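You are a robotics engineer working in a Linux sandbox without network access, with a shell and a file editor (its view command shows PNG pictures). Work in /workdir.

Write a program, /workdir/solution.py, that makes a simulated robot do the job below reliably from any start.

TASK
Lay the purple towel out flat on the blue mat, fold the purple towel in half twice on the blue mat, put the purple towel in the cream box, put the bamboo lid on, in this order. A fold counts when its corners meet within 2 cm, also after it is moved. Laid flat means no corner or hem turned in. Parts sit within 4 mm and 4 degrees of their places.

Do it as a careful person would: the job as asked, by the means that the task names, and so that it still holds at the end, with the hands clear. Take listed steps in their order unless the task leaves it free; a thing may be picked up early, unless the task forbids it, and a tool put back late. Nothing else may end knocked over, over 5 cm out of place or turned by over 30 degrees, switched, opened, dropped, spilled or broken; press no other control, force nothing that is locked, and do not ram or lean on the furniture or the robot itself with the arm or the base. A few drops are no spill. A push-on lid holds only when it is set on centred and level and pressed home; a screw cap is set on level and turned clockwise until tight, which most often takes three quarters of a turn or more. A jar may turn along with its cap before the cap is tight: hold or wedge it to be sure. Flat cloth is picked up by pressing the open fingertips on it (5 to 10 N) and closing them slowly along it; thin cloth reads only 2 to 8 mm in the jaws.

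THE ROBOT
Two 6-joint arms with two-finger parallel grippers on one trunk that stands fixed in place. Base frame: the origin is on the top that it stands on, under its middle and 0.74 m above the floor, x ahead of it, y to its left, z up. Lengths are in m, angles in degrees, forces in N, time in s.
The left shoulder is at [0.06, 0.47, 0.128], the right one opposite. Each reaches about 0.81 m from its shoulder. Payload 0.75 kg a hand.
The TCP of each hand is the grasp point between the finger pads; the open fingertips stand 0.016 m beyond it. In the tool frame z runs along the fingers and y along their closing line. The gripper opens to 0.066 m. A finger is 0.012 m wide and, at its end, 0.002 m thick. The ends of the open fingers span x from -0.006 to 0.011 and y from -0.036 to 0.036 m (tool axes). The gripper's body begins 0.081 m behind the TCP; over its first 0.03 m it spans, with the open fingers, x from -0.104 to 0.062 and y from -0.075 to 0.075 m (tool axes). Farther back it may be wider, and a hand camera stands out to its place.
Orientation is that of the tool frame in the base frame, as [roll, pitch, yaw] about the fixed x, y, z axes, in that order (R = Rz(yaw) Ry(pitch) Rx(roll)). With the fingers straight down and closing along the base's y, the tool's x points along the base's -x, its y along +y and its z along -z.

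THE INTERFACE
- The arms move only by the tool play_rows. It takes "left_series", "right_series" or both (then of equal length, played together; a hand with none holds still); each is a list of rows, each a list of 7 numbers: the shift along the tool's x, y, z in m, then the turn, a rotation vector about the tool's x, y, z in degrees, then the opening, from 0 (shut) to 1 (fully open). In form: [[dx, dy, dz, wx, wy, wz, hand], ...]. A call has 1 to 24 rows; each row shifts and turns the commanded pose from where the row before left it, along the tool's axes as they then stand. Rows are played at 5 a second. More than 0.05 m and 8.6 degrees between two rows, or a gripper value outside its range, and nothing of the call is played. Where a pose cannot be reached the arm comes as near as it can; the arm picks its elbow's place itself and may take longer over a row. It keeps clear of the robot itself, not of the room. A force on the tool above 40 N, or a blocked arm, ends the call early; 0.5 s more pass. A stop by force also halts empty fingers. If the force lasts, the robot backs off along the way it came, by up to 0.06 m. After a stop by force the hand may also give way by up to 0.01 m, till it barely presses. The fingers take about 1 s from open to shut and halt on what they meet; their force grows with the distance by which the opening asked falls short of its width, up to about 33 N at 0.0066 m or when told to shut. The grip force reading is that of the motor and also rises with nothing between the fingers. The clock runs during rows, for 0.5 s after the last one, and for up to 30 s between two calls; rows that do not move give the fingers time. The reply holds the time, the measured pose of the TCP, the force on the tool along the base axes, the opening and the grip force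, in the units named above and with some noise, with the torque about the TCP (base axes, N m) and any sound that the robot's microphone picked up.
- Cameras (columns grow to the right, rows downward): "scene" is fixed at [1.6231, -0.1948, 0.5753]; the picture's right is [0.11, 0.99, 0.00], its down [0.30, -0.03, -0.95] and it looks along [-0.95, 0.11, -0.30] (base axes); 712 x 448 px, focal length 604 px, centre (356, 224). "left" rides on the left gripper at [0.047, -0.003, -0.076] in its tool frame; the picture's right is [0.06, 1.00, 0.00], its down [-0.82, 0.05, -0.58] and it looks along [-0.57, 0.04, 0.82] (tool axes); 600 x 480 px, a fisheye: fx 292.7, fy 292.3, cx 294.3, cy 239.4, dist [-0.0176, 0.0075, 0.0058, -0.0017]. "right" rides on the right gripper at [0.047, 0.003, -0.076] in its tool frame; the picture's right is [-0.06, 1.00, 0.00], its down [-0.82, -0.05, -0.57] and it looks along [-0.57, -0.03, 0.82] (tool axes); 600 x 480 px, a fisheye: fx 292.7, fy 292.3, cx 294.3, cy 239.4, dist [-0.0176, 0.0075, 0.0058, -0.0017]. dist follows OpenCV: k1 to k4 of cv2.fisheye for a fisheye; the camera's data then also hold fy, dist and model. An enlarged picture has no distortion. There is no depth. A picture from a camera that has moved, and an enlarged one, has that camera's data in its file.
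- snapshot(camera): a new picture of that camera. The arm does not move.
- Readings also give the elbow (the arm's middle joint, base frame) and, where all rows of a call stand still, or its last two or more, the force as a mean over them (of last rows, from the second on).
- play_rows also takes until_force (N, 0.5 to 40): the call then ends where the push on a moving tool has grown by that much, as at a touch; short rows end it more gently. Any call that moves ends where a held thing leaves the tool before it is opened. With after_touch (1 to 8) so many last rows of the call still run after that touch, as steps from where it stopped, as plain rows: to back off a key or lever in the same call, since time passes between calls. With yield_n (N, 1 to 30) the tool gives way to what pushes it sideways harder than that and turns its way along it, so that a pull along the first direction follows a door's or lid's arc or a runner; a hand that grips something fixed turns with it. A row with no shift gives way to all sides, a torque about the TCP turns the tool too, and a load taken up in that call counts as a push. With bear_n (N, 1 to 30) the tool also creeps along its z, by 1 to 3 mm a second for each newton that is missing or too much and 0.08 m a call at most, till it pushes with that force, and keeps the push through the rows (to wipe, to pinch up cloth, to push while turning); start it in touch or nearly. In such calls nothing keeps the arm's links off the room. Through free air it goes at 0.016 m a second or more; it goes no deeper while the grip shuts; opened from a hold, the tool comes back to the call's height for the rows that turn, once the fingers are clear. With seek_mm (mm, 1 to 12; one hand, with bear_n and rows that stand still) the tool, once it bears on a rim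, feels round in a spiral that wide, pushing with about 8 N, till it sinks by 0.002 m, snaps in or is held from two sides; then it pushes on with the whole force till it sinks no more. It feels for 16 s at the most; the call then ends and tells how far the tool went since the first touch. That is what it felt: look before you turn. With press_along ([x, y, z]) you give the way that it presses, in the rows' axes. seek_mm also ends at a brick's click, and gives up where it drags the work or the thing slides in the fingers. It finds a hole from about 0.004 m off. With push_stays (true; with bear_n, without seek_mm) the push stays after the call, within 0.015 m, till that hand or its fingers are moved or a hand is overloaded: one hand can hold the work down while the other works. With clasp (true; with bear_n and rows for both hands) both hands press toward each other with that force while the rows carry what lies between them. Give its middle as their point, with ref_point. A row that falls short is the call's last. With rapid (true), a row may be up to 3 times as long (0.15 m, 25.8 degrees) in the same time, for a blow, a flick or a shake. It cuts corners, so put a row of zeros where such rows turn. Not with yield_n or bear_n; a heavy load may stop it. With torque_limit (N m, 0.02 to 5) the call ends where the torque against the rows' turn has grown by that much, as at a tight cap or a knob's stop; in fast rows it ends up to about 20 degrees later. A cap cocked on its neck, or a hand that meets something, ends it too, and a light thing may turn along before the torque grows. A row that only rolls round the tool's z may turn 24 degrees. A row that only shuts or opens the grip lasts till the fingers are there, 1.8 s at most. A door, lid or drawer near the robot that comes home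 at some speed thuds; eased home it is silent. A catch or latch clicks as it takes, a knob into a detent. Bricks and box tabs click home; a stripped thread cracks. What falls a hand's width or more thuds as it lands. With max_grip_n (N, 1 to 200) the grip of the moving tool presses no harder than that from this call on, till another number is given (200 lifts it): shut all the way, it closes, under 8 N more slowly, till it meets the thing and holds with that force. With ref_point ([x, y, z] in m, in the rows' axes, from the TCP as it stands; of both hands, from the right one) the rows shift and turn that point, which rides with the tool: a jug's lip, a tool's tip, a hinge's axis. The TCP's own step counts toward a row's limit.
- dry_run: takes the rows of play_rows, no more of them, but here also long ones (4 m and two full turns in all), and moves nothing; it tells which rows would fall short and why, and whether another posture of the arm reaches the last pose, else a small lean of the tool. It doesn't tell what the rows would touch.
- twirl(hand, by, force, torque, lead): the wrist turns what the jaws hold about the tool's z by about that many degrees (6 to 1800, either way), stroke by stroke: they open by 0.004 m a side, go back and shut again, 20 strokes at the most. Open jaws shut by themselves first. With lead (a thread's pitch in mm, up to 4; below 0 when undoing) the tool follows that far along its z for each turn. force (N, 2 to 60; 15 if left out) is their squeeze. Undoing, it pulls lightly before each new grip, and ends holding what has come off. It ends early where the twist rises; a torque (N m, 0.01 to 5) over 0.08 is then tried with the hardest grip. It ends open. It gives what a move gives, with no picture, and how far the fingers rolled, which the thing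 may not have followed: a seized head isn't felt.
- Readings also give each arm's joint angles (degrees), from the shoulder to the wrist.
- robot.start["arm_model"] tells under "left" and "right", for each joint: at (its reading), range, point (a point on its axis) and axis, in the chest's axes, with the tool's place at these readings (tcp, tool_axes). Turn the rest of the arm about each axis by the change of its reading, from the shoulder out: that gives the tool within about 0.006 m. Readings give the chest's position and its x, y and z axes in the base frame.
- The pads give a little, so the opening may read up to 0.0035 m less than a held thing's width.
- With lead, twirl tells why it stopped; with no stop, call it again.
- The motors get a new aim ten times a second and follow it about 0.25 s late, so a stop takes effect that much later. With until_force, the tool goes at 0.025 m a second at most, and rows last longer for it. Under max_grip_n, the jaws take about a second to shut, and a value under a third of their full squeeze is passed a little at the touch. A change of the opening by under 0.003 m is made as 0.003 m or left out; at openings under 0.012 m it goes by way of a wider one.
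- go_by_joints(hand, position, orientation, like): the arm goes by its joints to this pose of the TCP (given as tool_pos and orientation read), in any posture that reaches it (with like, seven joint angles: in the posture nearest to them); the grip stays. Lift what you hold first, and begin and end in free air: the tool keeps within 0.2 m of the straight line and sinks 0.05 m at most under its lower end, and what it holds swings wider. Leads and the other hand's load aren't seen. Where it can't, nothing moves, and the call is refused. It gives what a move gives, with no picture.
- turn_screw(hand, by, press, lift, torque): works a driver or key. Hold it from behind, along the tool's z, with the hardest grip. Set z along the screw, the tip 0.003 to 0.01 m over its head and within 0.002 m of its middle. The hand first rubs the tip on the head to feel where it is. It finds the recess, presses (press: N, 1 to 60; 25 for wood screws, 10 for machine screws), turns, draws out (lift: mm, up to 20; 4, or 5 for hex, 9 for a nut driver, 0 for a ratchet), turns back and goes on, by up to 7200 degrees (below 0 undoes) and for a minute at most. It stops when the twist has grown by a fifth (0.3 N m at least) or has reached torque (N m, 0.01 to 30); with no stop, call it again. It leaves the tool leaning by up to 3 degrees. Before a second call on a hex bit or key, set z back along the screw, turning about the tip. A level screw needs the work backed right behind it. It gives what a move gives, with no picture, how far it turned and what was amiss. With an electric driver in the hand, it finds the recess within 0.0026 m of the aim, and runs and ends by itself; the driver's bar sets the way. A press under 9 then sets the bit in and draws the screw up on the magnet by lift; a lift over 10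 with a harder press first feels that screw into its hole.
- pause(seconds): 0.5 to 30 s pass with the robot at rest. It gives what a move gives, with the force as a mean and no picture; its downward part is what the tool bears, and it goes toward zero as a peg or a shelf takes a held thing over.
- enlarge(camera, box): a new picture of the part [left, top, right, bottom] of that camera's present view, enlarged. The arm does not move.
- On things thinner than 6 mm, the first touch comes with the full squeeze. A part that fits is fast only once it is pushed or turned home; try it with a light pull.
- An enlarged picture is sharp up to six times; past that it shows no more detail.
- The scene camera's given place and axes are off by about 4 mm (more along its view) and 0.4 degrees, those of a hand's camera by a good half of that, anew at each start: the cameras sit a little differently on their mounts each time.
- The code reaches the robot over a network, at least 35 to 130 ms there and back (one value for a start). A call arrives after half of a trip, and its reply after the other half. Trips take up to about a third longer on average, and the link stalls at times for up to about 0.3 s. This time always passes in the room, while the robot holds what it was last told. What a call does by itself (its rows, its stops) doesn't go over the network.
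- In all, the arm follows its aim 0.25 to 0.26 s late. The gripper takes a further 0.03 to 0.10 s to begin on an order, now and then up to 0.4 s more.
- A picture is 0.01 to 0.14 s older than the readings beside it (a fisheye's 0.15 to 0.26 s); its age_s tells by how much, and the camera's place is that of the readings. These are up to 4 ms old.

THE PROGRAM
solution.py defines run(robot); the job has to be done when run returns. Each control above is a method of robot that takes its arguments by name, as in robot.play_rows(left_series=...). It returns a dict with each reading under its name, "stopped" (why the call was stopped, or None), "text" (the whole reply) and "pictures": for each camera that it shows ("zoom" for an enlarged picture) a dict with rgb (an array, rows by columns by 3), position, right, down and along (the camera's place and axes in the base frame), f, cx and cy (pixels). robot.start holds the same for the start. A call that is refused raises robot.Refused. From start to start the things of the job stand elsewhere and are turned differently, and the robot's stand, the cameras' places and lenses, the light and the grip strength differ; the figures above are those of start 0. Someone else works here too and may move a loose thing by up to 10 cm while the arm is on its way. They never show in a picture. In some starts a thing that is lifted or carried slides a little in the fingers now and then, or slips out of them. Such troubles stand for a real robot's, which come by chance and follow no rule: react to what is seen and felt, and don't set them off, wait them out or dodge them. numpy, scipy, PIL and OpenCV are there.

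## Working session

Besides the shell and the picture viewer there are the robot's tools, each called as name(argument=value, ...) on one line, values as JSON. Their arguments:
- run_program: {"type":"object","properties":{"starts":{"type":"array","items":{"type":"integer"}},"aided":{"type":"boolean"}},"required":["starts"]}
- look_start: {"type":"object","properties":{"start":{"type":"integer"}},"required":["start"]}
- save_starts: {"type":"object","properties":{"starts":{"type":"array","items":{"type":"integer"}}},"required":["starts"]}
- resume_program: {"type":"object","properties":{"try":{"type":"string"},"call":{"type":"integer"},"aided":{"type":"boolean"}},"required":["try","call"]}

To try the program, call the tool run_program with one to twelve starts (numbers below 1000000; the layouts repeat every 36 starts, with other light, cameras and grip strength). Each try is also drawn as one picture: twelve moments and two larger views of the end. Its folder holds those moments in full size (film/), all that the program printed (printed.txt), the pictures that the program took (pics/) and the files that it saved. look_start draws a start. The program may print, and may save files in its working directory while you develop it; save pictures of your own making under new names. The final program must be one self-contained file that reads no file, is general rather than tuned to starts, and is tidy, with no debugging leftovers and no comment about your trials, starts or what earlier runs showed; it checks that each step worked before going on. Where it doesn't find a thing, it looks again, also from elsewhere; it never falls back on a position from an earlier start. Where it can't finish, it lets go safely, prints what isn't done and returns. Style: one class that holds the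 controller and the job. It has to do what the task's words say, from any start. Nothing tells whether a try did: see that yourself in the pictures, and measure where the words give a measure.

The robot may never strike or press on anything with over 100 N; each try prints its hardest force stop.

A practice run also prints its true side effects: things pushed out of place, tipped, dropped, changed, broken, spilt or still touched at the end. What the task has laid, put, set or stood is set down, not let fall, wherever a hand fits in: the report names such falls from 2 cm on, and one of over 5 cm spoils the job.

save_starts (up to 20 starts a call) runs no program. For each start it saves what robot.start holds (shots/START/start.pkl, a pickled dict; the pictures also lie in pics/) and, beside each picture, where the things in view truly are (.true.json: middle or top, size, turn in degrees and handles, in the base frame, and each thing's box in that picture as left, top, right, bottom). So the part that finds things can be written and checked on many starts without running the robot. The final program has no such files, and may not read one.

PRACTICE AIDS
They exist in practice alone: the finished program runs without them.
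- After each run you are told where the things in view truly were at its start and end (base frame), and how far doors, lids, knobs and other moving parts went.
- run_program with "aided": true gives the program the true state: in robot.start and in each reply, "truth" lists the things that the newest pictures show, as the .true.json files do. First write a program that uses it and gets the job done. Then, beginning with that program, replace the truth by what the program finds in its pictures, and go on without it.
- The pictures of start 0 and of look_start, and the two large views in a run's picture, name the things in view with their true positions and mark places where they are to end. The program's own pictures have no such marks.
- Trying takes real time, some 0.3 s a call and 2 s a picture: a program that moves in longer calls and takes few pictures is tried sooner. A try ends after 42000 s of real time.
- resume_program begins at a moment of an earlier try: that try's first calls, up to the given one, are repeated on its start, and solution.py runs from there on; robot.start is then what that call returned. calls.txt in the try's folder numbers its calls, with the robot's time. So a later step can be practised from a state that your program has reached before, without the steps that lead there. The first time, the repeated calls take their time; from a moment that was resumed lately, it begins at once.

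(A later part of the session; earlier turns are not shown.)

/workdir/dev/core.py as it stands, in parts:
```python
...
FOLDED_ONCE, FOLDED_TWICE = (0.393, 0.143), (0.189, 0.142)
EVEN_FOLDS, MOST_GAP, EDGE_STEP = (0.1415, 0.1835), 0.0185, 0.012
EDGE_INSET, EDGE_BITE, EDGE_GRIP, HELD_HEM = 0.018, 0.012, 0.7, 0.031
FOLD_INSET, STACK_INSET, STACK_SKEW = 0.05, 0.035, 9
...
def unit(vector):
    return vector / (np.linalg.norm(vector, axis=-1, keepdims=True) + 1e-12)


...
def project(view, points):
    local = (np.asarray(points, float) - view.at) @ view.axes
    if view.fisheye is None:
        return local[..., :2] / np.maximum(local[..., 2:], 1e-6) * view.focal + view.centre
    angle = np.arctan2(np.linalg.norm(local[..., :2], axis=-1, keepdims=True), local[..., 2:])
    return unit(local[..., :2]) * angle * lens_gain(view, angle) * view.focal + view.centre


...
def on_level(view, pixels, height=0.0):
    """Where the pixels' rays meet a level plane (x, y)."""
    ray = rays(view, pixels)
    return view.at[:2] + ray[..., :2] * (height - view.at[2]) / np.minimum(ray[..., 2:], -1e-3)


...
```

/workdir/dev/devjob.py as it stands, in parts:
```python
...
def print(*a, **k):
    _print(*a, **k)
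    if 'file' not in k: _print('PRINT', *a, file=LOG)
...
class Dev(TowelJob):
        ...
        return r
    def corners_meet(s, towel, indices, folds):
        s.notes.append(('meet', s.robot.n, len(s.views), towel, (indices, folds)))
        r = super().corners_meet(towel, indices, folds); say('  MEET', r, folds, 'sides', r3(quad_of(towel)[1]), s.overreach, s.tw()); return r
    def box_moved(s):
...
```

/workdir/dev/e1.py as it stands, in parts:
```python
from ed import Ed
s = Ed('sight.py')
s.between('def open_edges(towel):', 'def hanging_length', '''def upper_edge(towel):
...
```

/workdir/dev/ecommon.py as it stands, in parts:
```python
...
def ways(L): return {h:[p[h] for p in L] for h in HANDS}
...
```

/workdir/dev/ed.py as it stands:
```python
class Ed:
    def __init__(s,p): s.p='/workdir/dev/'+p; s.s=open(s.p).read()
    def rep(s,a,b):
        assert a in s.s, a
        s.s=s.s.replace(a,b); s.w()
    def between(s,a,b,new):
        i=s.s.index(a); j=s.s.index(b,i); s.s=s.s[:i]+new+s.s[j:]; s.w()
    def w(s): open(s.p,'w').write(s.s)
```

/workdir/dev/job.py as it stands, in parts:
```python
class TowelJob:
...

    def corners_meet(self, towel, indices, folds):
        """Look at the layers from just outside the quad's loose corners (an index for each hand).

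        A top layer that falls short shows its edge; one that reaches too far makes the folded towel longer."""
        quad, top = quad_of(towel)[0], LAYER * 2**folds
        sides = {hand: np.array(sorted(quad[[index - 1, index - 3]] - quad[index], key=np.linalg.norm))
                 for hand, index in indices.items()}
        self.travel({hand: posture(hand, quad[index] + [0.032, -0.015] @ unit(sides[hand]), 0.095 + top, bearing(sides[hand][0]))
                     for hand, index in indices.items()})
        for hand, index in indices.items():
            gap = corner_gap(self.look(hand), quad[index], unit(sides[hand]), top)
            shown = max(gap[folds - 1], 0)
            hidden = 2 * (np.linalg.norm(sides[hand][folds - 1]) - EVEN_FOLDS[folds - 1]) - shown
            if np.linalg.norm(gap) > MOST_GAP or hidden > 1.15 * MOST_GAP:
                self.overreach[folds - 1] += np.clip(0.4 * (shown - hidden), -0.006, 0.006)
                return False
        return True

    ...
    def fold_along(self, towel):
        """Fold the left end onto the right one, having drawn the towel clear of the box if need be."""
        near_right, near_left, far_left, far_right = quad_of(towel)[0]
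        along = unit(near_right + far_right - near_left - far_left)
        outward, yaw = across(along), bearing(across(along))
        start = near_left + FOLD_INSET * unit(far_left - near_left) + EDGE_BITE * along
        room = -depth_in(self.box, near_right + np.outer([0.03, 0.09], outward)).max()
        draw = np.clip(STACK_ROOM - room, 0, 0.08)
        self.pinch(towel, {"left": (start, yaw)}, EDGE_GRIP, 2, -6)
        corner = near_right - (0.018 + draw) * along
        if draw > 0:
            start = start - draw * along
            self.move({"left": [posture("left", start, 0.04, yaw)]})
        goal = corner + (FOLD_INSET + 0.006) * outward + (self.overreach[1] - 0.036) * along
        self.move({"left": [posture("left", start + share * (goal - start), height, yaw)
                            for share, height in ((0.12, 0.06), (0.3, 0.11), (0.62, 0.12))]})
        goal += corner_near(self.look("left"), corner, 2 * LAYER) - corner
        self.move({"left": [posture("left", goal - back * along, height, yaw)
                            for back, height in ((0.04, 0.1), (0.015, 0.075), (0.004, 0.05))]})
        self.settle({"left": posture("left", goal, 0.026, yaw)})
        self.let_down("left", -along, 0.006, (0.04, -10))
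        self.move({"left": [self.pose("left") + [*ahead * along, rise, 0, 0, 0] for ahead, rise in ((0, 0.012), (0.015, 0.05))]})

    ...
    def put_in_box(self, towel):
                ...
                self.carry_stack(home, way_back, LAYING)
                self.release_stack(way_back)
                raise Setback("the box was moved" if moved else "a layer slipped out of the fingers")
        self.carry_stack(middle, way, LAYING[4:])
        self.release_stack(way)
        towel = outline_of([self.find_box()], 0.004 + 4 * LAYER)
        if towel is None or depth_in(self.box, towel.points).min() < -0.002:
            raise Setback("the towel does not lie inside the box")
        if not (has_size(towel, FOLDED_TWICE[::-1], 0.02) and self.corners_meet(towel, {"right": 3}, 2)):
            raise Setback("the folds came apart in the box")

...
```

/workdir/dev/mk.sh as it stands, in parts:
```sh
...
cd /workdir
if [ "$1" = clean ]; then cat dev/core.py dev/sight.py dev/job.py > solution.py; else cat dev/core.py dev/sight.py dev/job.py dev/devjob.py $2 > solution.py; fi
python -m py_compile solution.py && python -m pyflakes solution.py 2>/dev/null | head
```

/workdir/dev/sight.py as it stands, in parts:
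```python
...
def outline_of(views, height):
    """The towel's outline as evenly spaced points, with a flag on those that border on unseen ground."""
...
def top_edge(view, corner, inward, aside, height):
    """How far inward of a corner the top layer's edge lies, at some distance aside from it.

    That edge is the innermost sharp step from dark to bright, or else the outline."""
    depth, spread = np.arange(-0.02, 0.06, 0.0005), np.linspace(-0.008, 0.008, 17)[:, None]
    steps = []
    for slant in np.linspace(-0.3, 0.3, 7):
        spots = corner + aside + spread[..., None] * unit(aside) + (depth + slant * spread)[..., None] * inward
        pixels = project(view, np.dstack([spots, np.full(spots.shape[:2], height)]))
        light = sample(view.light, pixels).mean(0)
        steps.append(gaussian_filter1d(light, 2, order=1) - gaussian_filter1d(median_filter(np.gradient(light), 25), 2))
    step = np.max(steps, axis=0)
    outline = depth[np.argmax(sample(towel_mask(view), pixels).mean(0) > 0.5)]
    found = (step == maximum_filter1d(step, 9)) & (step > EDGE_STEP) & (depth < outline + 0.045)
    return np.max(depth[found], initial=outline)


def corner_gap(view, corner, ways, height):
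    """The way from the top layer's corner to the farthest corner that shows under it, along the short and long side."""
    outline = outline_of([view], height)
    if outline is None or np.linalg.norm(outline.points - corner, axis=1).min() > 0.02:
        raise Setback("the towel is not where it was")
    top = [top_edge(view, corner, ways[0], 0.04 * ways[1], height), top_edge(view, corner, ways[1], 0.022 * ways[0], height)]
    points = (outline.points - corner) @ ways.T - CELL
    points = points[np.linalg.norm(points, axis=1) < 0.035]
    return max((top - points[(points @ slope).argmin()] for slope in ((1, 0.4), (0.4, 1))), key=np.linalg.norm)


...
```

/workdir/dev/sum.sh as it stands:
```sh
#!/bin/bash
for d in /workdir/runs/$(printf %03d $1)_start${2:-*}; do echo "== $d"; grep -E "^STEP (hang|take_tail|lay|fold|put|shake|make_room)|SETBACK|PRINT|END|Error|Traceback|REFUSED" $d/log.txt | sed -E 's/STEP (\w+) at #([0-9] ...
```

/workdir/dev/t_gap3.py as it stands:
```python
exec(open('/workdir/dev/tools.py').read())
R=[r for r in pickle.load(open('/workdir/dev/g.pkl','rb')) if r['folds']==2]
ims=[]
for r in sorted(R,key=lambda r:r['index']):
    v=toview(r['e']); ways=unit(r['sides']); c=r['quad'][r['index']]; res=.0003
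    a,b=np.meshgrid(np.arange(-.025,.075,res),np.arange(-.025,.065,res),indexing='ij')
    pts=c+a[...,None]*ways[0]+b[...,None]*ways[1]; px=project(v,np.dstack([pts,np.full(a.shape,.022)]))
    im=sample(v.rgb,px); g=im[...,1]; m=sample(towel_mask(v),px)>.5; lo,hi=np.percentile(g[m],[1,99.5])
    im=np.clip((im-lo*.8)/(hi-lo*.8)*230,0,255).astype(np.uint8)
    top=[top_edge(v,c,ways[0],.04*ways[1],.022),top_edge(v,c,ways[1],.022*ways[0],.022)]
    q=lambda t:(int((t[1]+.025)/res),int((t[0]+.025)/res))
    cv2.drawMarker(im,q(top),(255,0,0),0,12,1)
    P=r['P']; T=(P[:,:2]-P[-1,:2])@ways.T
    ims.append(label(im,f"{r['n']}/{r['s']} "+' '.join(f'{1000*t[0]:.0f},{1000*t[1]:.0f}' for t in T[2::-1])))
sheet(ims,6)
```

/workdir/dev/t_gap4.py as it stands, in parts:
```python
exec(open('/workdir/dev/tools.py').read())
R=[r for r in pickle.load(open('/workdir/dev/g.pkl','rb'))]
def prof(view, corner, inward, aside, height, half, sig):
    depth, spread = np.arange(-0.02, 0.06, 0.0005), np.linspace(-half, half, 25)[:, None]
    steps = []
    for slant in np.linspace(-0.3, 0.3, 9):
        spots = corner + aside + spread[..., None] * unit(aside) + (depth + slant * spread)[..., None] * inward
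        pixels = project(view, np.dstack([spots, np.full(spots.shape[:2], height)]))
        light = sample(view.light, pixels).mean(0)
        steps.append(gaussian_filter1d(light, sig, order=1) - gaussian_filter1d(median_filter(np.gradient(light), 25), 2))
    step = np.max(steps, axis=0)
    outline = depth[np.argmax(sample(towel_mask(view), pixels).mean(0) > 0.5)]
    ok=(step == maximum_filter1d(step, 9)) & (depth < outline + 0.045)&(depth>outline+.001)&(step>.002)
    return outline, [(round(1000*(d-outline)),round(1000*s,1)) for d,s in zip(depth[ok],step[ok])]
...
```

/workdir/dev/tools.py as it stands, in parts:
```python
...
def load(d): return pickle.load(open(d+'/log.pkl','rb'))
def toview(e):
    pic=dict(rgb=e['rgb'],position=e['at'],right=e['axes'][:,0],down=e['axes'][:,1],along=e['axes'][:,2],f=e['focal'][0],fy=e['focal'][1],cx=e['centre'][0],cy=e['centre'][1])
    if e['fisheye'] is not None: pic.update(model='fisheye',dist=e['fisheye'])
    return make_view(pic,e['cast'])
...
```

```bash
cd /workdir/dev; cat t_fold.py; python t_fold.py 59 fold_along 40 41 42 43 2>&1 | cut -c1-230
```

```text
exec(open('/workdir/dev/tools.py').read())
def steps(n,s):
    out=[]
    for l in open(f'/workdir/runs/{n:03d}_start{s}/log.txt'):
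        m=re.match(r'STEP (\w+) at #(\d+)',l)
        if m: out.append((m.group(1),int(m.group(2))))
    return out
def corners(c):
    t=[t for t in (c[2].get('truth') or []) if t['name']=='purple towel']
    return np.array(t[0]['own_corners']) if t else None
def tip(c,h):
    tcp,ax=read_pose(c[2],h); e=error_model(h,tcp,ax)@c[2]['offsets'][h] if 'offsets' in c[2] else np.zeros(6)
    return tcp+e[:3]+(rotation(e[3:])@ax)[:,2]*TCP_TO_TIP
def matoff(V):
    t=next(t for t in (tr(e,'blue mat') for e in V) if t); return np.r_[V[-1]['mat'][:2]-np.array(t['top'][:2]),0]
def trace(n,s,name):
    V,C=L(n,s); S=steps(n,s); off=matoff(V); base=V[0]['call']-1 if V[0]['call']>len(C) else 0
    for k,(nm,a) in enumerate(S):
        if nm!=name: continue
        b=next((x for m,x in S[k+1:] if m in ('survey','put_lid_on','recover')),len(C))
        print('--',n,s,name,a)
        for i in range(a,min(b,len(C))):
            c=C[i]
            if c[0]!='play_rows': continue
            hs=[h for h in HANDS if h+'_series' in c[1]]; P=corners(c)
            print(i+1,*[f"{h[0]}{((tip(c,h)-off)*1000).round().astype(int).tolist()} o{c[2][h+'_opening']*1000:.1f}" for h in hs],None if P is None else str((P*1000).round().astype(int).tolist()).replace(', ',' '))
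if __name__=='__main__':
    for d in runs(sys.argv[1]):
        s=int(d.split('start')[1])
        if len(sys.argv)<4 or str(s) in sys.argv[3:]: trace(int(sys.argv[1]),s,sys.argv[2])
-- 59 40 fold_along 104
105 l[293, 260, 64] o46.1 r[272, -360, 236] o46.1 [[218 -130 18] [240 263 12] [243 280 3] [215 -117 5]]
108 l[296, 263, 23] o46.1 [[218 -130 18] [240 263 12] [243 280 3] [215 -117 5]]
109 l[298, 264, 7] o46.1 [[218 -130 18] [240 263 12] [243 280 3] [215 -117 5]]
110 l[299, 261, 4] o6.5 [[216 -115 19] [253 274 23] [262 274 13] [213 -103 5]]
111 l[293, 269, 36] o4.9 [[216 -106 18] [245 274 59] [252 276 49] [213 -96 5]]
112 l[299, 288, 44] o4.8 [[212 -83 18] [249 295 61] [256 304 47] [210 -74 5]]
113 l[289, 89, 130] o4.8 [[212 -82 18] [239 90 148] [249 103 140] [210 -73 5]]
116 l[266, -43, 52] o4.8 [[212 -83 17] [217 -49 69] [228 -31 65] [210 -73 5]]
117 l[268, -49, 29] o4.8 [[210 -82 14] [221 -61 47] [231 -41 45] [210 -73 5]]
118 l[267, -52, 24] o4.8 [[210 -82 15] [221 -65 42] [232 -44 41] [210 -73 5]]
119 l[265, -69, 18] o39.8 [[209 -83 13] [210 -76 18] [228 -62 34] [209 -73 5]]
120 l[265, -83, 75] o39.6 [[209 -82 10] [208 -76 16] [220 -66 25] [209 -73 4]]
-- 59 41 fold_along 139
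140 l[258, 301, 65] o45.9 r[274, -353, 230] o45.9 [[197 -84 19] [204 311 16] [206 322 4] [199 -74 9]]
143 l[258, 307, 22] o45.9 [[197 -84 19] [204 311 16] [206 322 4] [199 -74 9]]
144 l[258, 306, 9] o45.9 [[197 -84 19] [204 311 16] [206 322 4] [199 -74 9]]
145 l[260, 302, 3] o7.4 [[194 -68 20] [213 313 34] [219 330 14] [197 -59 10]]
146 l[253, 312, 41] o6.2 [[195 -53 20] [204 313 72] [209 336 50] [197 -45 10]]
147 l[260, 98, 126] o6.2 [[195 -53 20] [212 85 154] [219 122 136] [197 -44 10]]
150 l[248, -15, 55] o6.2 [[195 -53 20] [198 -25 81] [208 10 67] [197 -44 10]]
151 l[249, -25, 31] o6.2 [[195 -53 20] [201 -38 58] [208 -1 42] [197 -44 10]]
152 l[248, -22, 25] o6.2 [[194 -52 20] [201 -39 52] [204 0 35] [197 -44 10]]
153 l[243, -38, 17] o40.3 [[189 -52 14] [193 -59 26] [195 -52 36] [192 -44 7]]
154 l[242, -49, 66] o40.3 [[187 -51 9] [189 -60 14] [190 -54 24] [191 -43 3]]
-- 59 42 fold_along 134
135 l[280, 253, 62] o45.8 r[278, -360, 228] o46.0 [[226 -139 21] [224 257 17] [226 270 4] [222 -129 7]]
138 l[276, 258, 26] o45.8 [[226 -139 21] [224 257 17] [226 270 4] [222 -129 7]]
139 l[277, 257, 21] o45.8 [[226 -139 21] [224 257 17] [226 270 4] [222 -129 7]]
140 l[281, 255, 10] o45.8 [[226 -139 21] [224 257 17] [226 270 4] [222 -129 7]]
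141 l[283, 251, 5] o7.0 [[222 -123 20] [240 259 42] [247 269 17] [219 -114 7]]
142 l[273, 265, 38] o5.5 [[223 -105 20] [234 260 80] [234 279 55] [220 -98 7]]
143 l[280, 271, 44] o5.5 [[219 -96 20] [239 265 85] [243 286 61] [216 -88 7]]
144 l[283, 64, 127] o5.5 [[220 -96 20] [237 55 161] [251 82 143] [216 -88 7]]
147 l[273, -54, 50] o5.5 [[220 -96 20] [229 -67 85] [239 -39 70] [216 -88 7]]
148 l[271, -63, 30] o5.5 [[219 -96 20] [226 -78 64] [237 -50 51] [216 -88 7]]
149 l[268, -62, 26] o5.5 [[218 -95 18] [224 -76 60] [234 -49 47] [216 -87 7]]
150 l[266, -78, 16] o39.5 [[214 -95 14] [210 -102 22] [220 -90 33] [215 -88 7]]
151 l[271, -92, 77] o39.5 [[213 -95 9] [206 -102 13] [216 -93 24] [214 -87 3]]
-- 59 43 fold_along 130
131 l[285, 256, 64] o46.0 r[277, -354, 232] o45.9 [[230 -138 18] [229 258 17] [230 270 9] [226 -128 4]]
134 l[284, 261, 24] o46.0 [[230 -138 18] [229 258 17] [230 270 9] [226 -128 4]]
135 l[286, 261, 9] o46.0 [[230 -138 18] [229 258 17] [230 270 9] [226 -128 4]]
136 l[288, 257, 5] o5.9 [[227 -121 18] [253 262 36] [243 260 11] [222 -111 4]]
137 l[279, 267, 40] o4.8 [[225 -107 18] [249 259 75] [234 272 45] [221 -100 4]]
138 l[287, 286, 42] o4.8 [[218 -87 17] [255 276 75] [243 292 43] [214 -79 4]]
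139 l[289, 83, 126] o4.8 [[218 -86 18] [251 68 152] [248 92 128] [214 -78 4]]
142 l[272, -44, 54] o4.8 [[218 -86 18] [232 -61 79] [229 -38 59] [214 -78 4]]
143 l[270, -53, 30] o4.8 [[217 -86 17] [231 -70 55] [228 -46 38] [214 -78 4]]
144 l[268, -50, 23] o4.8 [[214 -83 15] [230 -69 48] [226 -45 34] [213 -77 4]]
145 l[268, -49, 22] o4.8 [[213 -82 15] [230 -68 48] [226 -44 34] [212 -76 4]]
146 l[264, -64, 17] o39.9 [[212 -86 10] [215 -88 30] [216 -76 36] [211 -78 4]]
147 l[268, -78, 79] o39.9 [[212 -86 9] [211 -91 14] [213 -81 25] [211 -78 3]]
```

```bash
cd /workdir/dev; for n in 060 061 062 063 064; do echo == $n; grep -v '^ *$' ../runs/${n}_start42/printed.txt | cut -c1-200 | grep -E 'VARIANT|start|pinched|hanging|laid|end|depth|in box'; done; python t_rel.py 59 2>&1 | cut -c1-200
```

```text
== 060
VARIANT {'side': 0.035, 'mid': 0.018}
start o65.8 tip [237 -110 120] bottom-tip [22 24 -117] rel(out,side,z) [[-8 1 6] [-15 7 10] [-6 -2 21]] mid [283 0 12] top 0.032 spread 17
pinched o13.0 tip [253 -39 10] bottom-tip [-11 34 -5] rel(out,side,z) [[-4 -3 9] [-16 1 10] [-12 -1 49]] mid [283 8 13] top 0.054 spread 16
hanging o12.2 tip [250 34 228] bottom-tip [-9 31 -7] rel(out,side,z) [[-5 -1 9] [-15 3 10] [-15 1 49]] mid [271 38 167] top 0.27 spread 16
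laid o10.9 tip [369 -289 29] bottom-tip [-9 30 -5] rel(out,side,z) [[1 -3 12] [-12 1 13] [-4 4 50]] mid [313 -286 22] top 0.074 spread 14
end o66.0 tip [309 -291 312] bottom-tip [-108 45 -304] rel(out,side,z) [[1 1 6] [-4 11 9] [8 11 16]] mid [314 -285 18] top 0.036 spread 14
depth 0.010343142692290516 [0.1423 0.1816 0.1356 0.1913] True
== 061
VARIANT {'f': 2}
start o65.8 tip [237 -110 121] bottom-tip [22 24 -118] rel(out,side,z) [[-8 1 6] [-15 7 10] [-6 -2 21]] mid [283 0 12] top 0.032 spread 17
pinched o11.4 tip [254 -38 12] bottom-tip [-8 34 -3] rel(out,side,z) [[-5 -1 9] [-16 2 13] [-10 1 45]] mid [283 8 14] top 0.054 spread 16
hanging o10.7 tip [250 34 227] bottom-tip [-8 31 -5] rel(out,side,z) [[-6 0 9] [-16 4 14] [-11 4 46]] mid [269 29 166] top 0.269 spread 17
laid o10.4 tip [371 -297 29] bottom-tip [-10 26 -4] rel(out,side,z) [[2 5 10] [-8 9 20] [3 11 48]] mid [318 -285 22] top 0.073 spread 12
end o65.5 tip [309 -291 312] bottom-tip [-102 45 -303] rel(out,side,z) [[-7 0 2] [-13 6 4] [-4 10 23]] mid [321 -285 20] top 0.042 spread 15
depth 0.02140820743953746 [0.1429 0.183  0.1347 0.1793] True
in box: mid [3 -1] corner [-83 66] box [0.324, -0.285, 0.028] quad [[94 69] [95 -74] [-87 -67] [-85 68]]
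== 062
VARIANT {'side': 0.025, 'mid': 0.025, 'rot': -12, 'f': 4}
start o65.8 tip [237 -110 121] bottom-tip [22 24 -118] rel(out,side,z) [[-8 1 6] [-15 7 10] [-6 -2 21]] mid [283 0 12] top 0.032 spread 17
pinched o11.4 tip [245 -41 13] bottom-tip [-9 24 -7] rel(out,side,z) [[-2 -1 12] [-13 5 16] [-11 1 47]] mid [284 5 14] top 0.053 spread 14
hanging o10.7 tip [240 37 224] bottom-tip [-10 20 -6] rel(out,side,z) [[-1 2 14] [-12 8 17] [-10 3 48]] mid [266 34 159] top 0.266 spread 14
laid o10.4 tip [369 -305 31] bottom-tip [-7 18 -8] rel(out,side,z) [[1 0 16] [-7 10 22] [-3 8 48]] mid [316 -286 22] top 0.072 spread 13
end o66.0 tip [307 -293 311] bottom-tip [-106 33 -303] rel(out,side,z) [[-7 -2 1] [-11 7 4] [3 13 24]] mid [318 -286 20] top 0.043 spread 18
depth 0.023500671368023626 [0.1416 0.1783 0.1382 0.1765] True
in box: mid [4 -1] corner [-84 61] box [0.322, -0.286, 0.028] quad [[94 70] [96 -72] [-82 -74] [-83 64]]
== 063
VARIANT {}
start o65.8 tip [237 -110 121] bottom-tip [22 24 -118] rel(out,side,z) [[-8 1 6] [-15 7 10] [-6 -2 21]] mid [283 0 12] top 0.032 spread 17
pinched o13.0 tip [253 -37 11] bottom-tip [-8 34 -3] rel(out,side,z) [[-4 -1 3] [-17 1 6] [-12 0 45]] mid [284 10 13] top 0.054 spread 17
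hanging o12.0 tip [251 34 229] bottom-tip [-5 33 -5] rel(out,side,z) [[-6 -1 4] [-17 2 7] [-15 2 47]] mid [271 36 168] top 0.272 spread 17
laid o11.2 tip [372 -299 30] bottom-tip [-10 27 -12] rel(out,side,z) [[0 0 11] [-12 2 17] [-5 9 54]] mid [321 -285 22] top 0.074 spread 12
end o65.5 tip [309 -291 312] bottom-tip [-88 61 -304] rel(out,side,z) [[-5 3 3] [-17 10 0] [-11 13 18]] mid [325 -285 20] top 0.044 spread 20
depth 0.016675207705761266 [0.1423 0.1769 0.1314 0.1798] True
in box: mid [5 0] corner [-74 68] box [0.33, -0.283, 0.028] quad [[103 62] [89 -80] [-86 -58] [-77 73]]
== 064
VARIANT {'laying': [[-0.025, 0.068], [-0.036, 0.05], [-0.038, 0.022]]}
start o65.8 tip [237 -110 121] bottom-tip [22 24 -118] rel(out,side,z) [[-8 1 6] [-15 7 10] [-6 -2 21]] mid [283 0 12] top 0.032 spread 17
pinched o11.7 tip [255 -39 11] bottom-tip [-11 34 -6] rel(out,side,z) [[-4 0 12] [-13 3 15] [-7 1 49]] mid [284 8 14] top 0.054 spread 14
hanging o10.7 tip [250 34 227] bottom-tip [-10 32 -7] rel(out,side,z) [[-4 1 12] [-13 4 14] [-9 4 48]] mid [270 37 165] top 0.268 spread 14
laid o10.7 tip [374 -299 26] bottom-tip [-14 24 -5] rel(out,side,z) [[2 6 9] [-8 8 16] [3 12 49]] mid [319 -287 22] top 0.07 spread 12
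end o65.8 tip [309 -290 311] bottom-tip [-90 63 -303] rel(out,side,z) [[-5 2 3] [-13 8 2] [-6 10 20]] mid [321 -286 20] top 0.043 spread 16
depth 0.017271838890594984 [0.1457 0.1824 0.1384 0.1752] True
in box: mid [11 0] corner [-72 68] box [0.332, -0.283, 0.028] quad [[102 70] [102 -76] [-81 -67] [-73 71]]
-- 59 41 169
176 o66.0 tilt 19 tip[260 -38 12] bottom-tip(in,side,z)[-7 68 -9] rel[[-8 4 6] [-17 2 11] [-11 1 21]] spread 17
177 o15.2 tilt 28 tip[262 -6 9] bottom-tip(in,side,z)[-29 57 -3] rel[[-7 0 4] [-11 -7 7] [0 3 35]] spread 15
179 o14.6 tilt 41 tip[262 69 243] bottom-tip(in,side,z)[-26 55 -16] rel[[-4 5 4] [-7 0 8] [1 14 30]] spread 16
186 o8.7 tilt 21 tip[266 -266 28] bottom-tip(in,side,z)[-28 39 -17] rel[[-8 -9 5] [-3 -2 12] [6 13 41]] spread 26
187 o13.3 tilt 20 tip[266 -266 23] bottom-tip(in,side,z)[-30 42 -13] rel[[-9 -11 4] [-4 -2 11] [6 11 42]] spread 26
188 o66.0 tilt 9 tip[285 -267 12] bottom-tip(in,side,z)[-12 46 -1] rel[[-8 -2 4] [-1 8 12] [3 -1 35]] spread 12
189 o65.7 tilt 2 tip[284 -272 69] bottom-tip(in,side,z)[-19 52 -61] rel[[-9 -1 5] [-2 8 10] [1 3 19]] spread 11
-- 59 42 166
173 o66.0 tilt 19 tip[272 -74 12] bottom-tip(in,side,z)[-15 57 -9] rel[[-8 1 6] [-15 7 10] [-6 -2 21]] spread 17
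174 o11.7 tilt 28 tip[278 -47 10] bottom-tip(in,side,z)[-35 45 3] rel[[-4 -3 8] [-10 1 12] [20 7 43]] spread 30
176 o10.7 tilt 35 tip[279 31 247] bottom-tip(in,side,z)[-30 47 -7] rel[[1 5 6] [-5 9 10] [22 12 44]] spread 27
184 o12.5 tilt 20 tip[355 -282 22] bottom-tip(in,side,z)[-39 31 5] rel[[4 -7 8] [-3 6 1] [20 24 32]] spread 35
185 o66.0 tilt 8 tip[375 -277 13] bottom-tip(in,side,z)[-13 38 19] rel[[4 -5 10] [-3 11 9] [20 17 26]] spread 28
186 o66.0 tilt 3 tip[373 -280 63] bottom-tip(in,side,z)[-32 44 -52] rel[[2 -10 4] [5 12 -3] [14 18 12]] spread 30
-- 59 43 167
175 o66.0 tilt 19 tip[282 -65 12] bottom-tip(in,side,z)[-17 70 -9] rel[[-8 -1 6] [-13 -1 11] [-3 -2 22]] spread 13
176 o12.0 tilt 29 tip[290 -33 12] bottom-tip(in,side,z)[-38 49 -9] rel[[-3 -4 7] [-8 -4 17] [12 15 46]] spread 28
178 o11.2 tilt 37 tip[284 39 245] bottom-tip(in,side,z)[-29 49 -28] rel[[-1 6 14] [-6 9 20] [12 25 57]] spread 28
186 o13.7 tilt 20 tip[366 -283 26] bottom-tip(in,side,z)[-42 38 -1] rel[[7 9 8] [2 8 12] [23 16 52]] spread 28
187 o66.0 tilt 8 tip[383 -281 11] bottom-tip(in,side,z)[-34 42 -1] rel[[8 10 9] [2 14 13] [9 13 32]] spread 16
188 o65.7 tilt 3 tip[382 -286 62] bottom-tip(in,side,z)[-42 46 -54] rel[[9 10 8] [4 14 11] [11 12 28]] spread 16
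```

```bash
cd /workdir/dev; cat > /tmp/e.py <<'EOF'
exec(open('/workdir/dev/ed.py').read())
c=Ed('core.py')
c.rep("EVEN_FOLDS, MOST_GAP, EDGE_STEP = (0.1415, 0.1835), 0.0185, 0.012","EVEN_FOLDS, MOST_GAP, EDGE_STEP = (0.1385, 0.186), 0.0185, 0.0055")
j=Ed('job.py')
j.rep("goal = corner + (FOLD_INSET + 0.006) * outward + (self.overreach[1] - 0.036) * along","goal = corner + (FOLD_INSET + 0.004) * outward + (self.overreach[1] - 0.0355) * along")
j.rep('''            shown = max(gap[folds - 1], 0)
            hidden = 2 * (np.linalg.norm(sides[hand][folds - 1]) - EVEN_FOLDS[folds - 1]) - shown
            if np.linalg.norm(gap) > MOST_GAP or hidden > 1.15 * MOST_GAP:
                self.overreach[folds - 1] += np.clip(0.4 * (shown - hidden), -0.006, 0.006)
                return False''','''            uneven = 2 * (np.linalg.norm(sides[hand][folds - 1]) - EVEN_FOLDS[folds - 1])
            if max(np.linalg.norm(gap), uneven) > MOST_GAP:
                self.overreach[folds - 1] += np.clip(gap[folds - 1] - uneven, -0.0025, 0.0025)
                return False''')
s=Ed('sight.py')
s.rep("np.linspace(-0.008, 0.008, 17)[:, None]","np.linspace(-0.012, 0.012, 25)[:, None]")
s.rep("for slant in np.linspace(-0.3, 0.3, 7):","for slant in np.linspace(-0.3, 0.3, 9):")
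s.rep("top_edge(view, corner, ways[0], 0.04 * ways[1], height)","top_edge(view, corner, ways[0], 0.035 * ways[1], height)")
EOF
python /tmp/e.py; python t_gap2.py | grep 'folds 2'; sed -i 's/\.04\*ways\[1\]/.035*ways[1]/' t_gap3.py; python t_gap3.py
```

```text
53 37 145 folds 2 idx 0 len [144 192] gap [-2 6] true rel(short,long) [[-2 -8] [0 -13] [0 -7]] z [3 9 14 27] spread 13
53 38 277 folds 2 idx 0 len [148 189] gap [17 15] true rel(short,long) [[1 -6] [9 0] [17 12]] z [3 11 17 32] spread 23
53 39 275 folds 2 idx 0 len [138 189] gap [6 9] true rel(short,long) [[-4 -8] [-2 -9] [7 1]] z [3 10 16 30] spread 14
54 15 1 folds 2 idx 0 len [144 189] gap [14 13] true rel(short,long) [[-1 -6] [6 -11] [16 6]] z [4 10 16 25] spread 21
54 15 9 folds 2 idx 0 len [144 189] gap [5 14] true rel(short,long) [[0 -6] [6 -11] [15 5]] z [4 10 16 24] spread 19
54 15 31 folds 2 idx 0 len [139 193] gap [6 18] true rel(short,long) [[-2 -6] [6 -11] [12 8]] z [4 10 16 26] spread 19
59 40 128 folds 2 idx 0 len [138 191] gap [4 21] true rel(short,long) [[1 -9] [-1 -3] [10 8]] z [4 10 16 25] spread 19
59 41 162 folds 2 idx 0 len [142 194] gap [-1 7] true rel(short,long) [[-4 -8] [-2 -17] [-1 -11]] z [3 9 14 24] spread 17
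59 42 159 folds 2 idx 0 len [142 193] gap [4 11] true rel(short,long) [[-1 -8] [-8 -15] [2 -6]] z [3 9 13 24] spread 17
59 43 159 folds 2 idx 0 len [140 193] gap [-1 10] true rel(short,long) [[1 -8] [0 -13] [2 -3]] z [3 9 14 25] spread 13
53 37 175 folds 2 idx 3 len [141 180] gap [-2 21] true rel(short,long) [[-5 14] [-4 12] [-6 18]] z [8 13 19 29] spread 18
53 39 306 folds 2 idx 3 len [135 199] gap [-3 29] true rel(short,long) [[-3 -8] [-6 7] [-3 16]] z [8 17 19 29] spread 24
54 15 61 folds 2 idx 3 len [125 188] gap [7 35] true rel(short,long) [[-8 14] [0 7] [5 24]] z [8 13 18 40] spread 26
54 15 77 folds 2 idx 3 len [129 189] gap [2 29] true rel(short,long) [[-5 14] [2 8] [2 24]] z [9 14 18 30] spread 25
59 41 193 folds 2 idx 3 len [138 187] gap [-6 20] true rel(short,long) [[2 -9] [-8 -2] [-3 1]] z [8 13 18 27] spread 11
59 42 190 folds 2 idx 3 len [138 179] gap [-8 15] true rel(short,long) [[12 -5] [22 -2] [-6 9]] z [8 11 15 24] spread 30
59 43 192 folds 2 idx 3 len [135 181] gap [1 13] true rel(short,long) [[-10 10] [-14 4] [-12 11]] z [8 16 19 36] spread 16
60 42 27 folds 2 idx 3 len [136 191] gap [2 15] true rel(short,long) [[0 1] [-11 -3] [-10 9]] z [8 14 17 24] spread 14
61 42 27 folds 2 idx 3 len [135 179] gap [1 16] true rel(short,long) [[-1 -7] [-8 -12] [-10 -2]] z [9 11 13 32] spread 15
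62 42 26 folds 2 idx 3 len [138 176] gap [-2 20] true rel(short,long) [[1 -8] [-9 -9] [-12 6]] z [8 9 12 32] spread 18
63 42 25 folds 2 idx 3 len [131 180] gap [-2 14] true rel(short,long) [[9 17] [7 12] [-3 6]] z [8 8 11 26] spread 20
64 42 25 folds 2 idx 3 len [138 175] gap [-5 15] true rel(short,long) [[-8 -13] [-1 -5] [-10 -6]] z [8 10 11 28] spread 16
```

View /workdir/view/a.png

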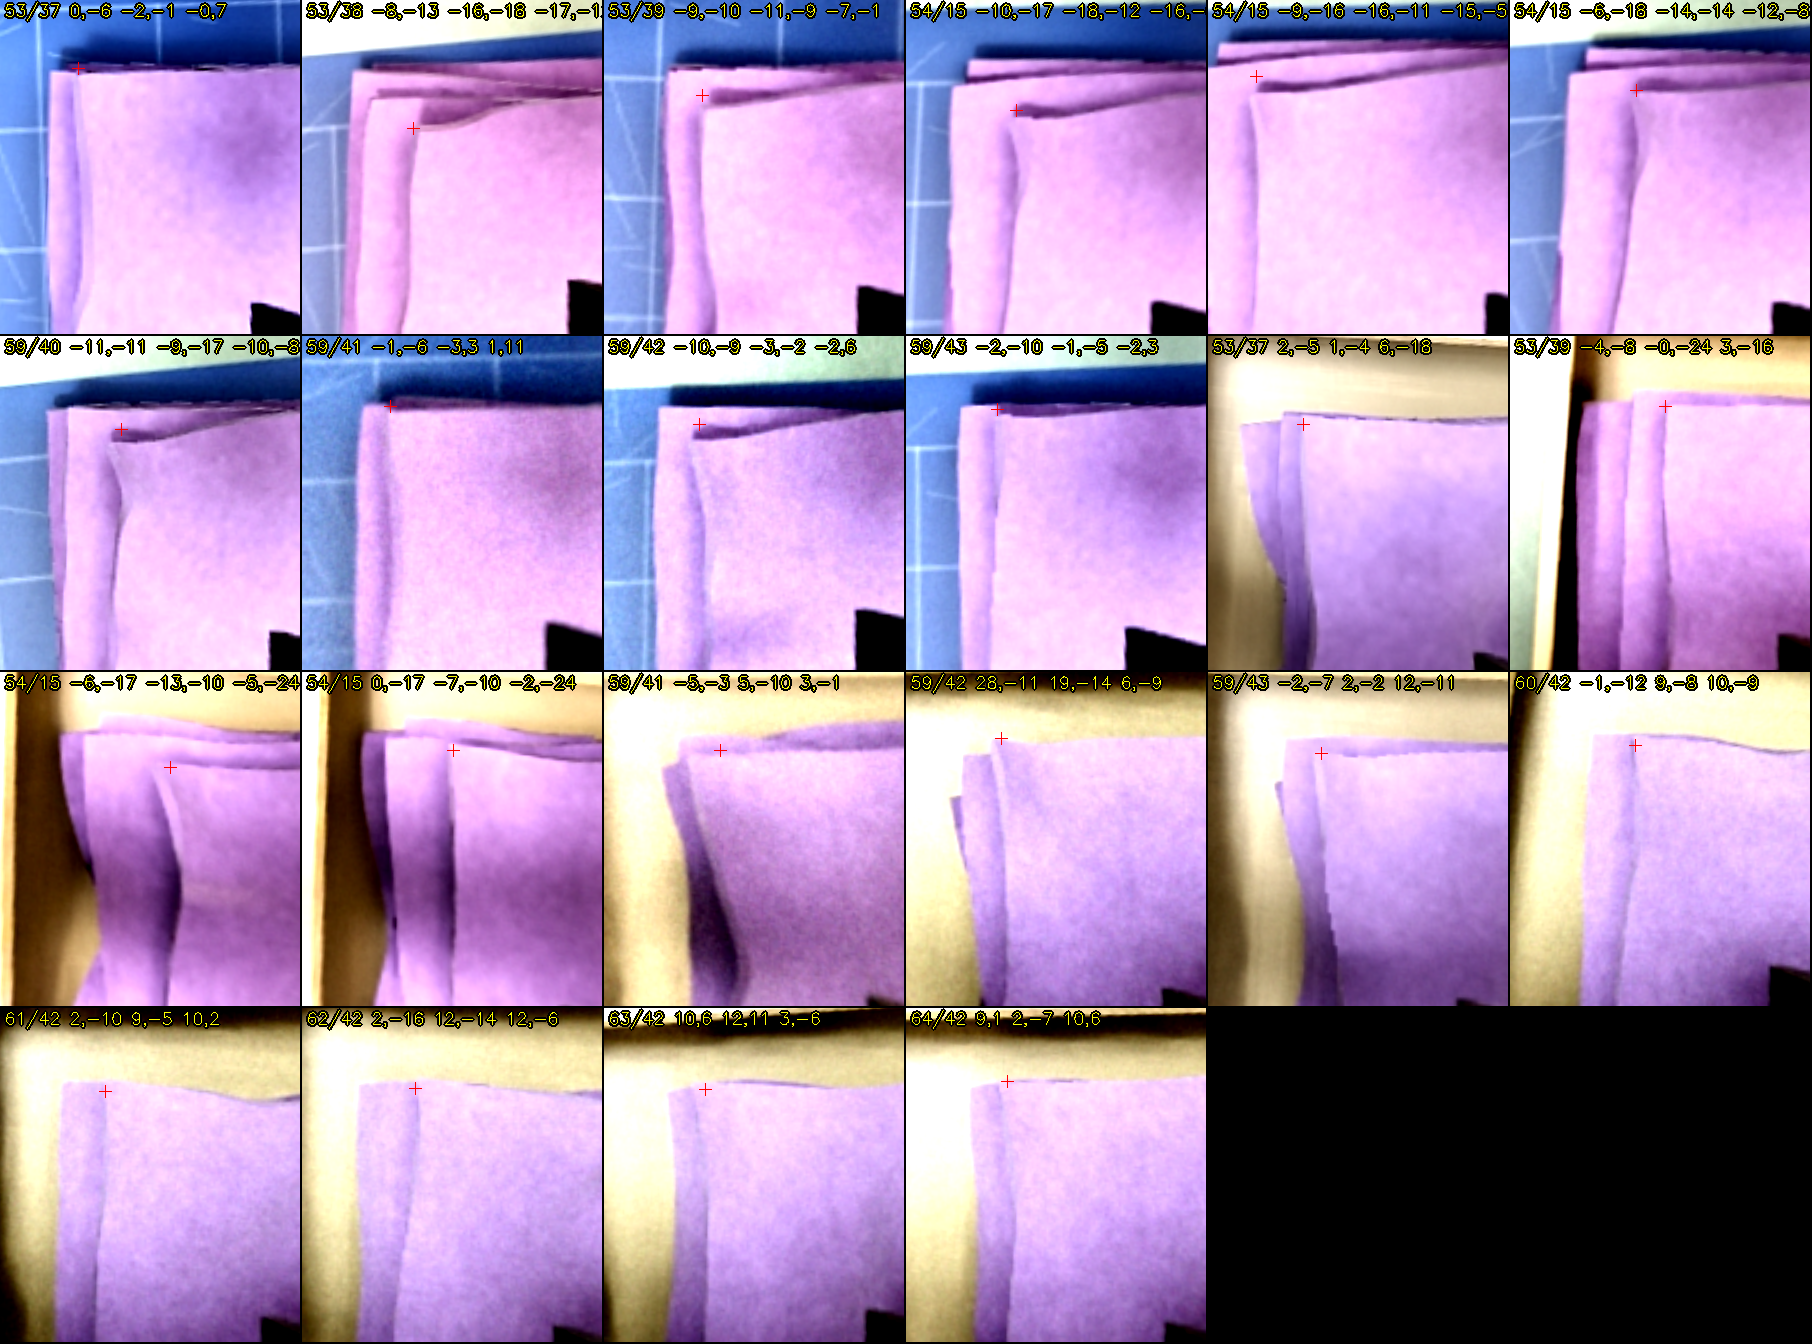

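```bash
cd /workdir/dev; cat > t_gap5.py <<'EOF'
exec(open('/workdir/dev/tools.py').read())
f=lambda a: str((np.asarray(a)*1000).round().astype(int).tolist()).replace(', ',' ')
R=[r for r in pickle.load(open('/workdir/dev/g.pkl','rb')) if r['folds']==2]
for r in sorted(R,key=lambda r:r['index']):
    v=toview(r['e']); ways=unit(r['sides']); c=r['quad'][r['index']]; P=r['P']
    app=(on_level(v,project(v,P),.022)-c)@ways.T
    top=[top_edge(v,c,ways[0],.035*ways[1],.022),top_edge(v,c,ways[1],.022*ways[0],.022)]
    o=outline_of([v],.022); pts=(o.points-c)@ways.T; pts=pts[np.linalg.norm(pts,axis=1)<.035]
    ex=[pts[(pts@sl).argmin()] for sl in ((1,.4),(.4,1))]
    print(r['n'],r['s'],r['index'],'cam',f((v.at[:2]-c)@ways.T),round(v.at[2],3),'app rel top',f(app[:3]-app[3]),'true',f((P[:3,:2]-P[3,:2])@ways.T),'meas',f(np.array(ex)-top),'top err',f(top-app[3]))
EOF
python t_gap5.py
```

```text
53 37 0 cam [-21 -20] 0.214 app rel top [[-3 4] [-4 -3] [-1 -7]] true [[0 7] [-2 -1] [0 -6]] meas [[3 -3] [4 -4]] top err [-8 -6]
53 38 0 cam [-19 -13] 0.213 app rel top [[-19 -15] [-18 -20] [-10 -14]] true [[-17 -12] [-16 -18] [-8 -13]] meas [[-15 -13] [-12 -15]] top err [3 -7]
53 39 0 cam [-17 -12] 0.215 app rel top [[-10 -3] [-13 -10] [-11 -11]] true [[-7 -1] [-11 -9] [-9 -10]] meas [[-6 -4] [-4 -7]] top err [-7 -2]
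54 15 0 cam [-18 -17] 0.211 app rel top [[-19 -9] [-19 -14] [-11 -18]] true [[-16 -6] [-18 -12] [-10 -17]] meas [[-12 -11] [-6 -15]] top err [-11 -8]
54 15 0 cam [-19 -10] 0.212 app rel top [[-17 -5] [-17 -11] [-10 -16]] true [[-15 -5] [-16 -11] [-9 -16]] meas [[-9 -7] [-3 -12]] top err [-13 -6]
54 15 0 cam [-21 -19] 0.218 app rel top [[-14 -11] [-16 -16] [-8 -20]] true [[-12 -8] [-14 -14] [-6 -18]] meas [[-9 -13] [-4 -16]] top err [-10 -8]
59 40 0 cam [-19 -17] 0.215 app rel top [[-12 -10] [-10 -18] [-12 -12]] true [[-10 -8] [-9 -17] [-11 -11]] meas [[-2 -19] [-2 -19]] top err [0 7]
59 41 0 cam [-22 -13] 0.215 app rel top [[0 8] [-4 2] [-2 -7]] true [[1 11] [-3 3] [-1 -6]] meas [[2 -4] [3 -5]] top err [5 -2]
59 42 0 cam [-20 -14] 0.214 app rel top [[-4 4] [-5 -3] [-11 -10]] true [[-2 6] [-3 -2] [-10 -9]] meas [[-2 -7] [-2 -9]] top err [-4 2]
59 43 0 cam [-17 -17] 0.212 app rel top [[-3 0] [-2 -6] [-3 -11]] true [[-2 3] [-1 -5] [-2 -10]] meas [[2 -7] [3 -8]] top err [1 -2]
53 37 3 cam [-20 -9] 0.217 app rel top [[3 -17] [-1 -4] [0 -5]] true [[6 -18] [1 -4] [2 -5]] meas [[4 -19] [4 -19]] top err [-4 8]
53 39 3 cam [-11 -5] 0.215 app rel top [[2 -17] [-1 -24] [-4 -9]] true [[3 -16] [0 -24] [-4 -8]] meas [[2 -24] [5 -27]] top err [-2 4]
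54 15 3 cam [-15 -9] 0.213 app rel top [[-9 -26] [-16 -13] [-9 -19]] true [[-5 -24] [-13 -10] [-6 -17]] meas [[-13 -17] [-5 -33]] top err [-9 11]
54 15 3 cam [-15 -8] 0.212 app rel top [[-4 -25] [-9 -12] [-1 -18]] true [[-2 -24] [-7 -10] [0 -17]] meas [[-7 -13] [0 -27]] top err [-8 7]
59 41 3 cam [-15 -3] 0.213 app rel top [[1 -2] [3 -10] [-5 -3]] true [[3 -1] [5 -10] [-5 -3]] meas [[0 -11] [8 -18]] top err [-5 3]
59 42 3 cam [-12 -7] 0.219 app rel top [[5 -9] [17 -13] [27 -11]] true [[6 -9] [19 -14] [28 -11]] meas [[3 -2] [10 -13]] top err [-2 2]
59 43 3 cam [-13 -5] 0.217 app rel top [[9 -13] [1 -3] [-4 -8]] true [[12 -11] [2 -2] [-2 -7]] meas [[-1 -10] [1 -11]] top err [-3 0]
60 42 3 cam [-13 -6] 0.218 app rel top [[8 -10] [9 -8] [-2 -12]] true [[10 -9] [9 -8] [-1 -12]] meas [[-1 -12] [0 -13]] top err [0 0]
61 42 3 cam [-13 -4] 0.218 app rel top [[8 1] [7 -6] [1 -11]] true [[10 2] [9 -5] [2 -10]] meas [[-1 -12] [1 -14]] top err [2 0]
62 42 3 cam [-11 -9] 0.22 app rel top [[10 -8] [11 -15] [1 -17]] true [[12 -6] [12 -14] [2 -16]] meas [[1 -15] [4 -18]] top err [1 -2]
63 42 3 cam [-14 -5] 0.217 app rel top [[1 -6] [10 10] [8 5]] true [[3 -6] [12 11] [10 6]] meas [[1 -7] [4 -12]] top err [0 3]
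64 42 3 cam [-13 -4] 0.22 app rel top [[8 5] [1 -7] [7 1]] true [[10 6] [2 -7] [9 1]] meas [[4 -10] [7 -13]] top err [-3 3]
```

```bash
cd /workdir/dev; cat > /tmp/e.py <<'EOF'
exec(open('/workdir/dev/ed.py').read())
c=Ed('core.py')
c.rep("EVEN_FOLDS, MOST_GAP, EDGE_STEP = (0.1385, 0.186), 0.0185, 0.0055","EVEN_FOLDS, MOST_GAP, MOST_GAP_IN_BOX, EDGE_STEP = (0.1385, 0.186), 0.0185, 0.0215, 0.0055")
j=Ed('job.py')
j.rep("def corners_meet(self, towel, indices, folds):","def corners_meet(self, towel, indices, folds, most=MOST_GAP):")
j.rep("uneven) > MOST_GAP:","uneven) > most:")
j.rep('''self.corners_meet(towel, {"right": 3}, 2)''','''self.corners_meet(towel, {"right": 3}, 2, MOST_GAP_IN_BOX)''')
d=Ed('devjob.py')
d.rep("def corners_meet(s, towel, indices, folds):","def corners_meet(s, towel, indices, folds, *a):")
d.rep("super().corners_meet(towel, indices, folds)","super().corners_meet(towel, indices, folds, *a)")
EOF
python /tmp/e.py; cat t_seq.py; ./sum.sh 59 40 | cut -c1-210; python t_seq.py 59 40
```

```text
exec(open('/workdir/dev/t_fold.py').read().split("if __name__")[0])
ims=[]; n=int(sys.argv[1])
for d in runs(n):
    s=int(d.split('start')[1])
    if len(sys.argv)>2 and str(s) not in sys.argv[2:]: continue
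    V,C=load(d); N=[x for x in pickle.load(open(d+'/notes.pkl','rb')) if x[0]=='towel']; S=steps(n,s); off=matoff(V)
    for x in N[1:]:
        if x[4]>0: continue
        W=[e for e in V[:x[2]] if e['name']=='left'][-1]; v=toview(W)
        W2=[e for e in V[:x[2]] if e['name']=='right'][-1]
        x0,y0=.1,V[-1]['mat'][1]-.27; res=.0021
        a=topv(v,x0,x0+.48,y0,y0+.54,res); b=topv(toview(W2),x0,x0+.48,y0,y0+.54,res); h=a.shape[1]//2
        a[:,:h]=b[:,:h]
        T=tcorners(W)
        if T is not None:
            for t in T+off: cv2.circle(a,(int((t[1]-y0)/res),int((t[0]-x0)/res)),3,(255,0,0),-1)
        nx=next((m for m,c in S if c>=x[1] and m in('hang_by_tip','lay_out','shake_out','fold_across')),'')
        ims.append(label(a,f'{s} #{x[1]} >{nx[:7]}'))
sheet(ims,6)
== /workdir/runs/059_start40
make_room#12 hang_by_tip#22 take_tail#33 lay_by_diagonal#45 lay_out#57 fold_across#76 fold_along#104 shake_out#132 hang_by_tip#146 SETBACK in hang_by_tip: the towel did not hang by a corner SETBACK in spread: t
```

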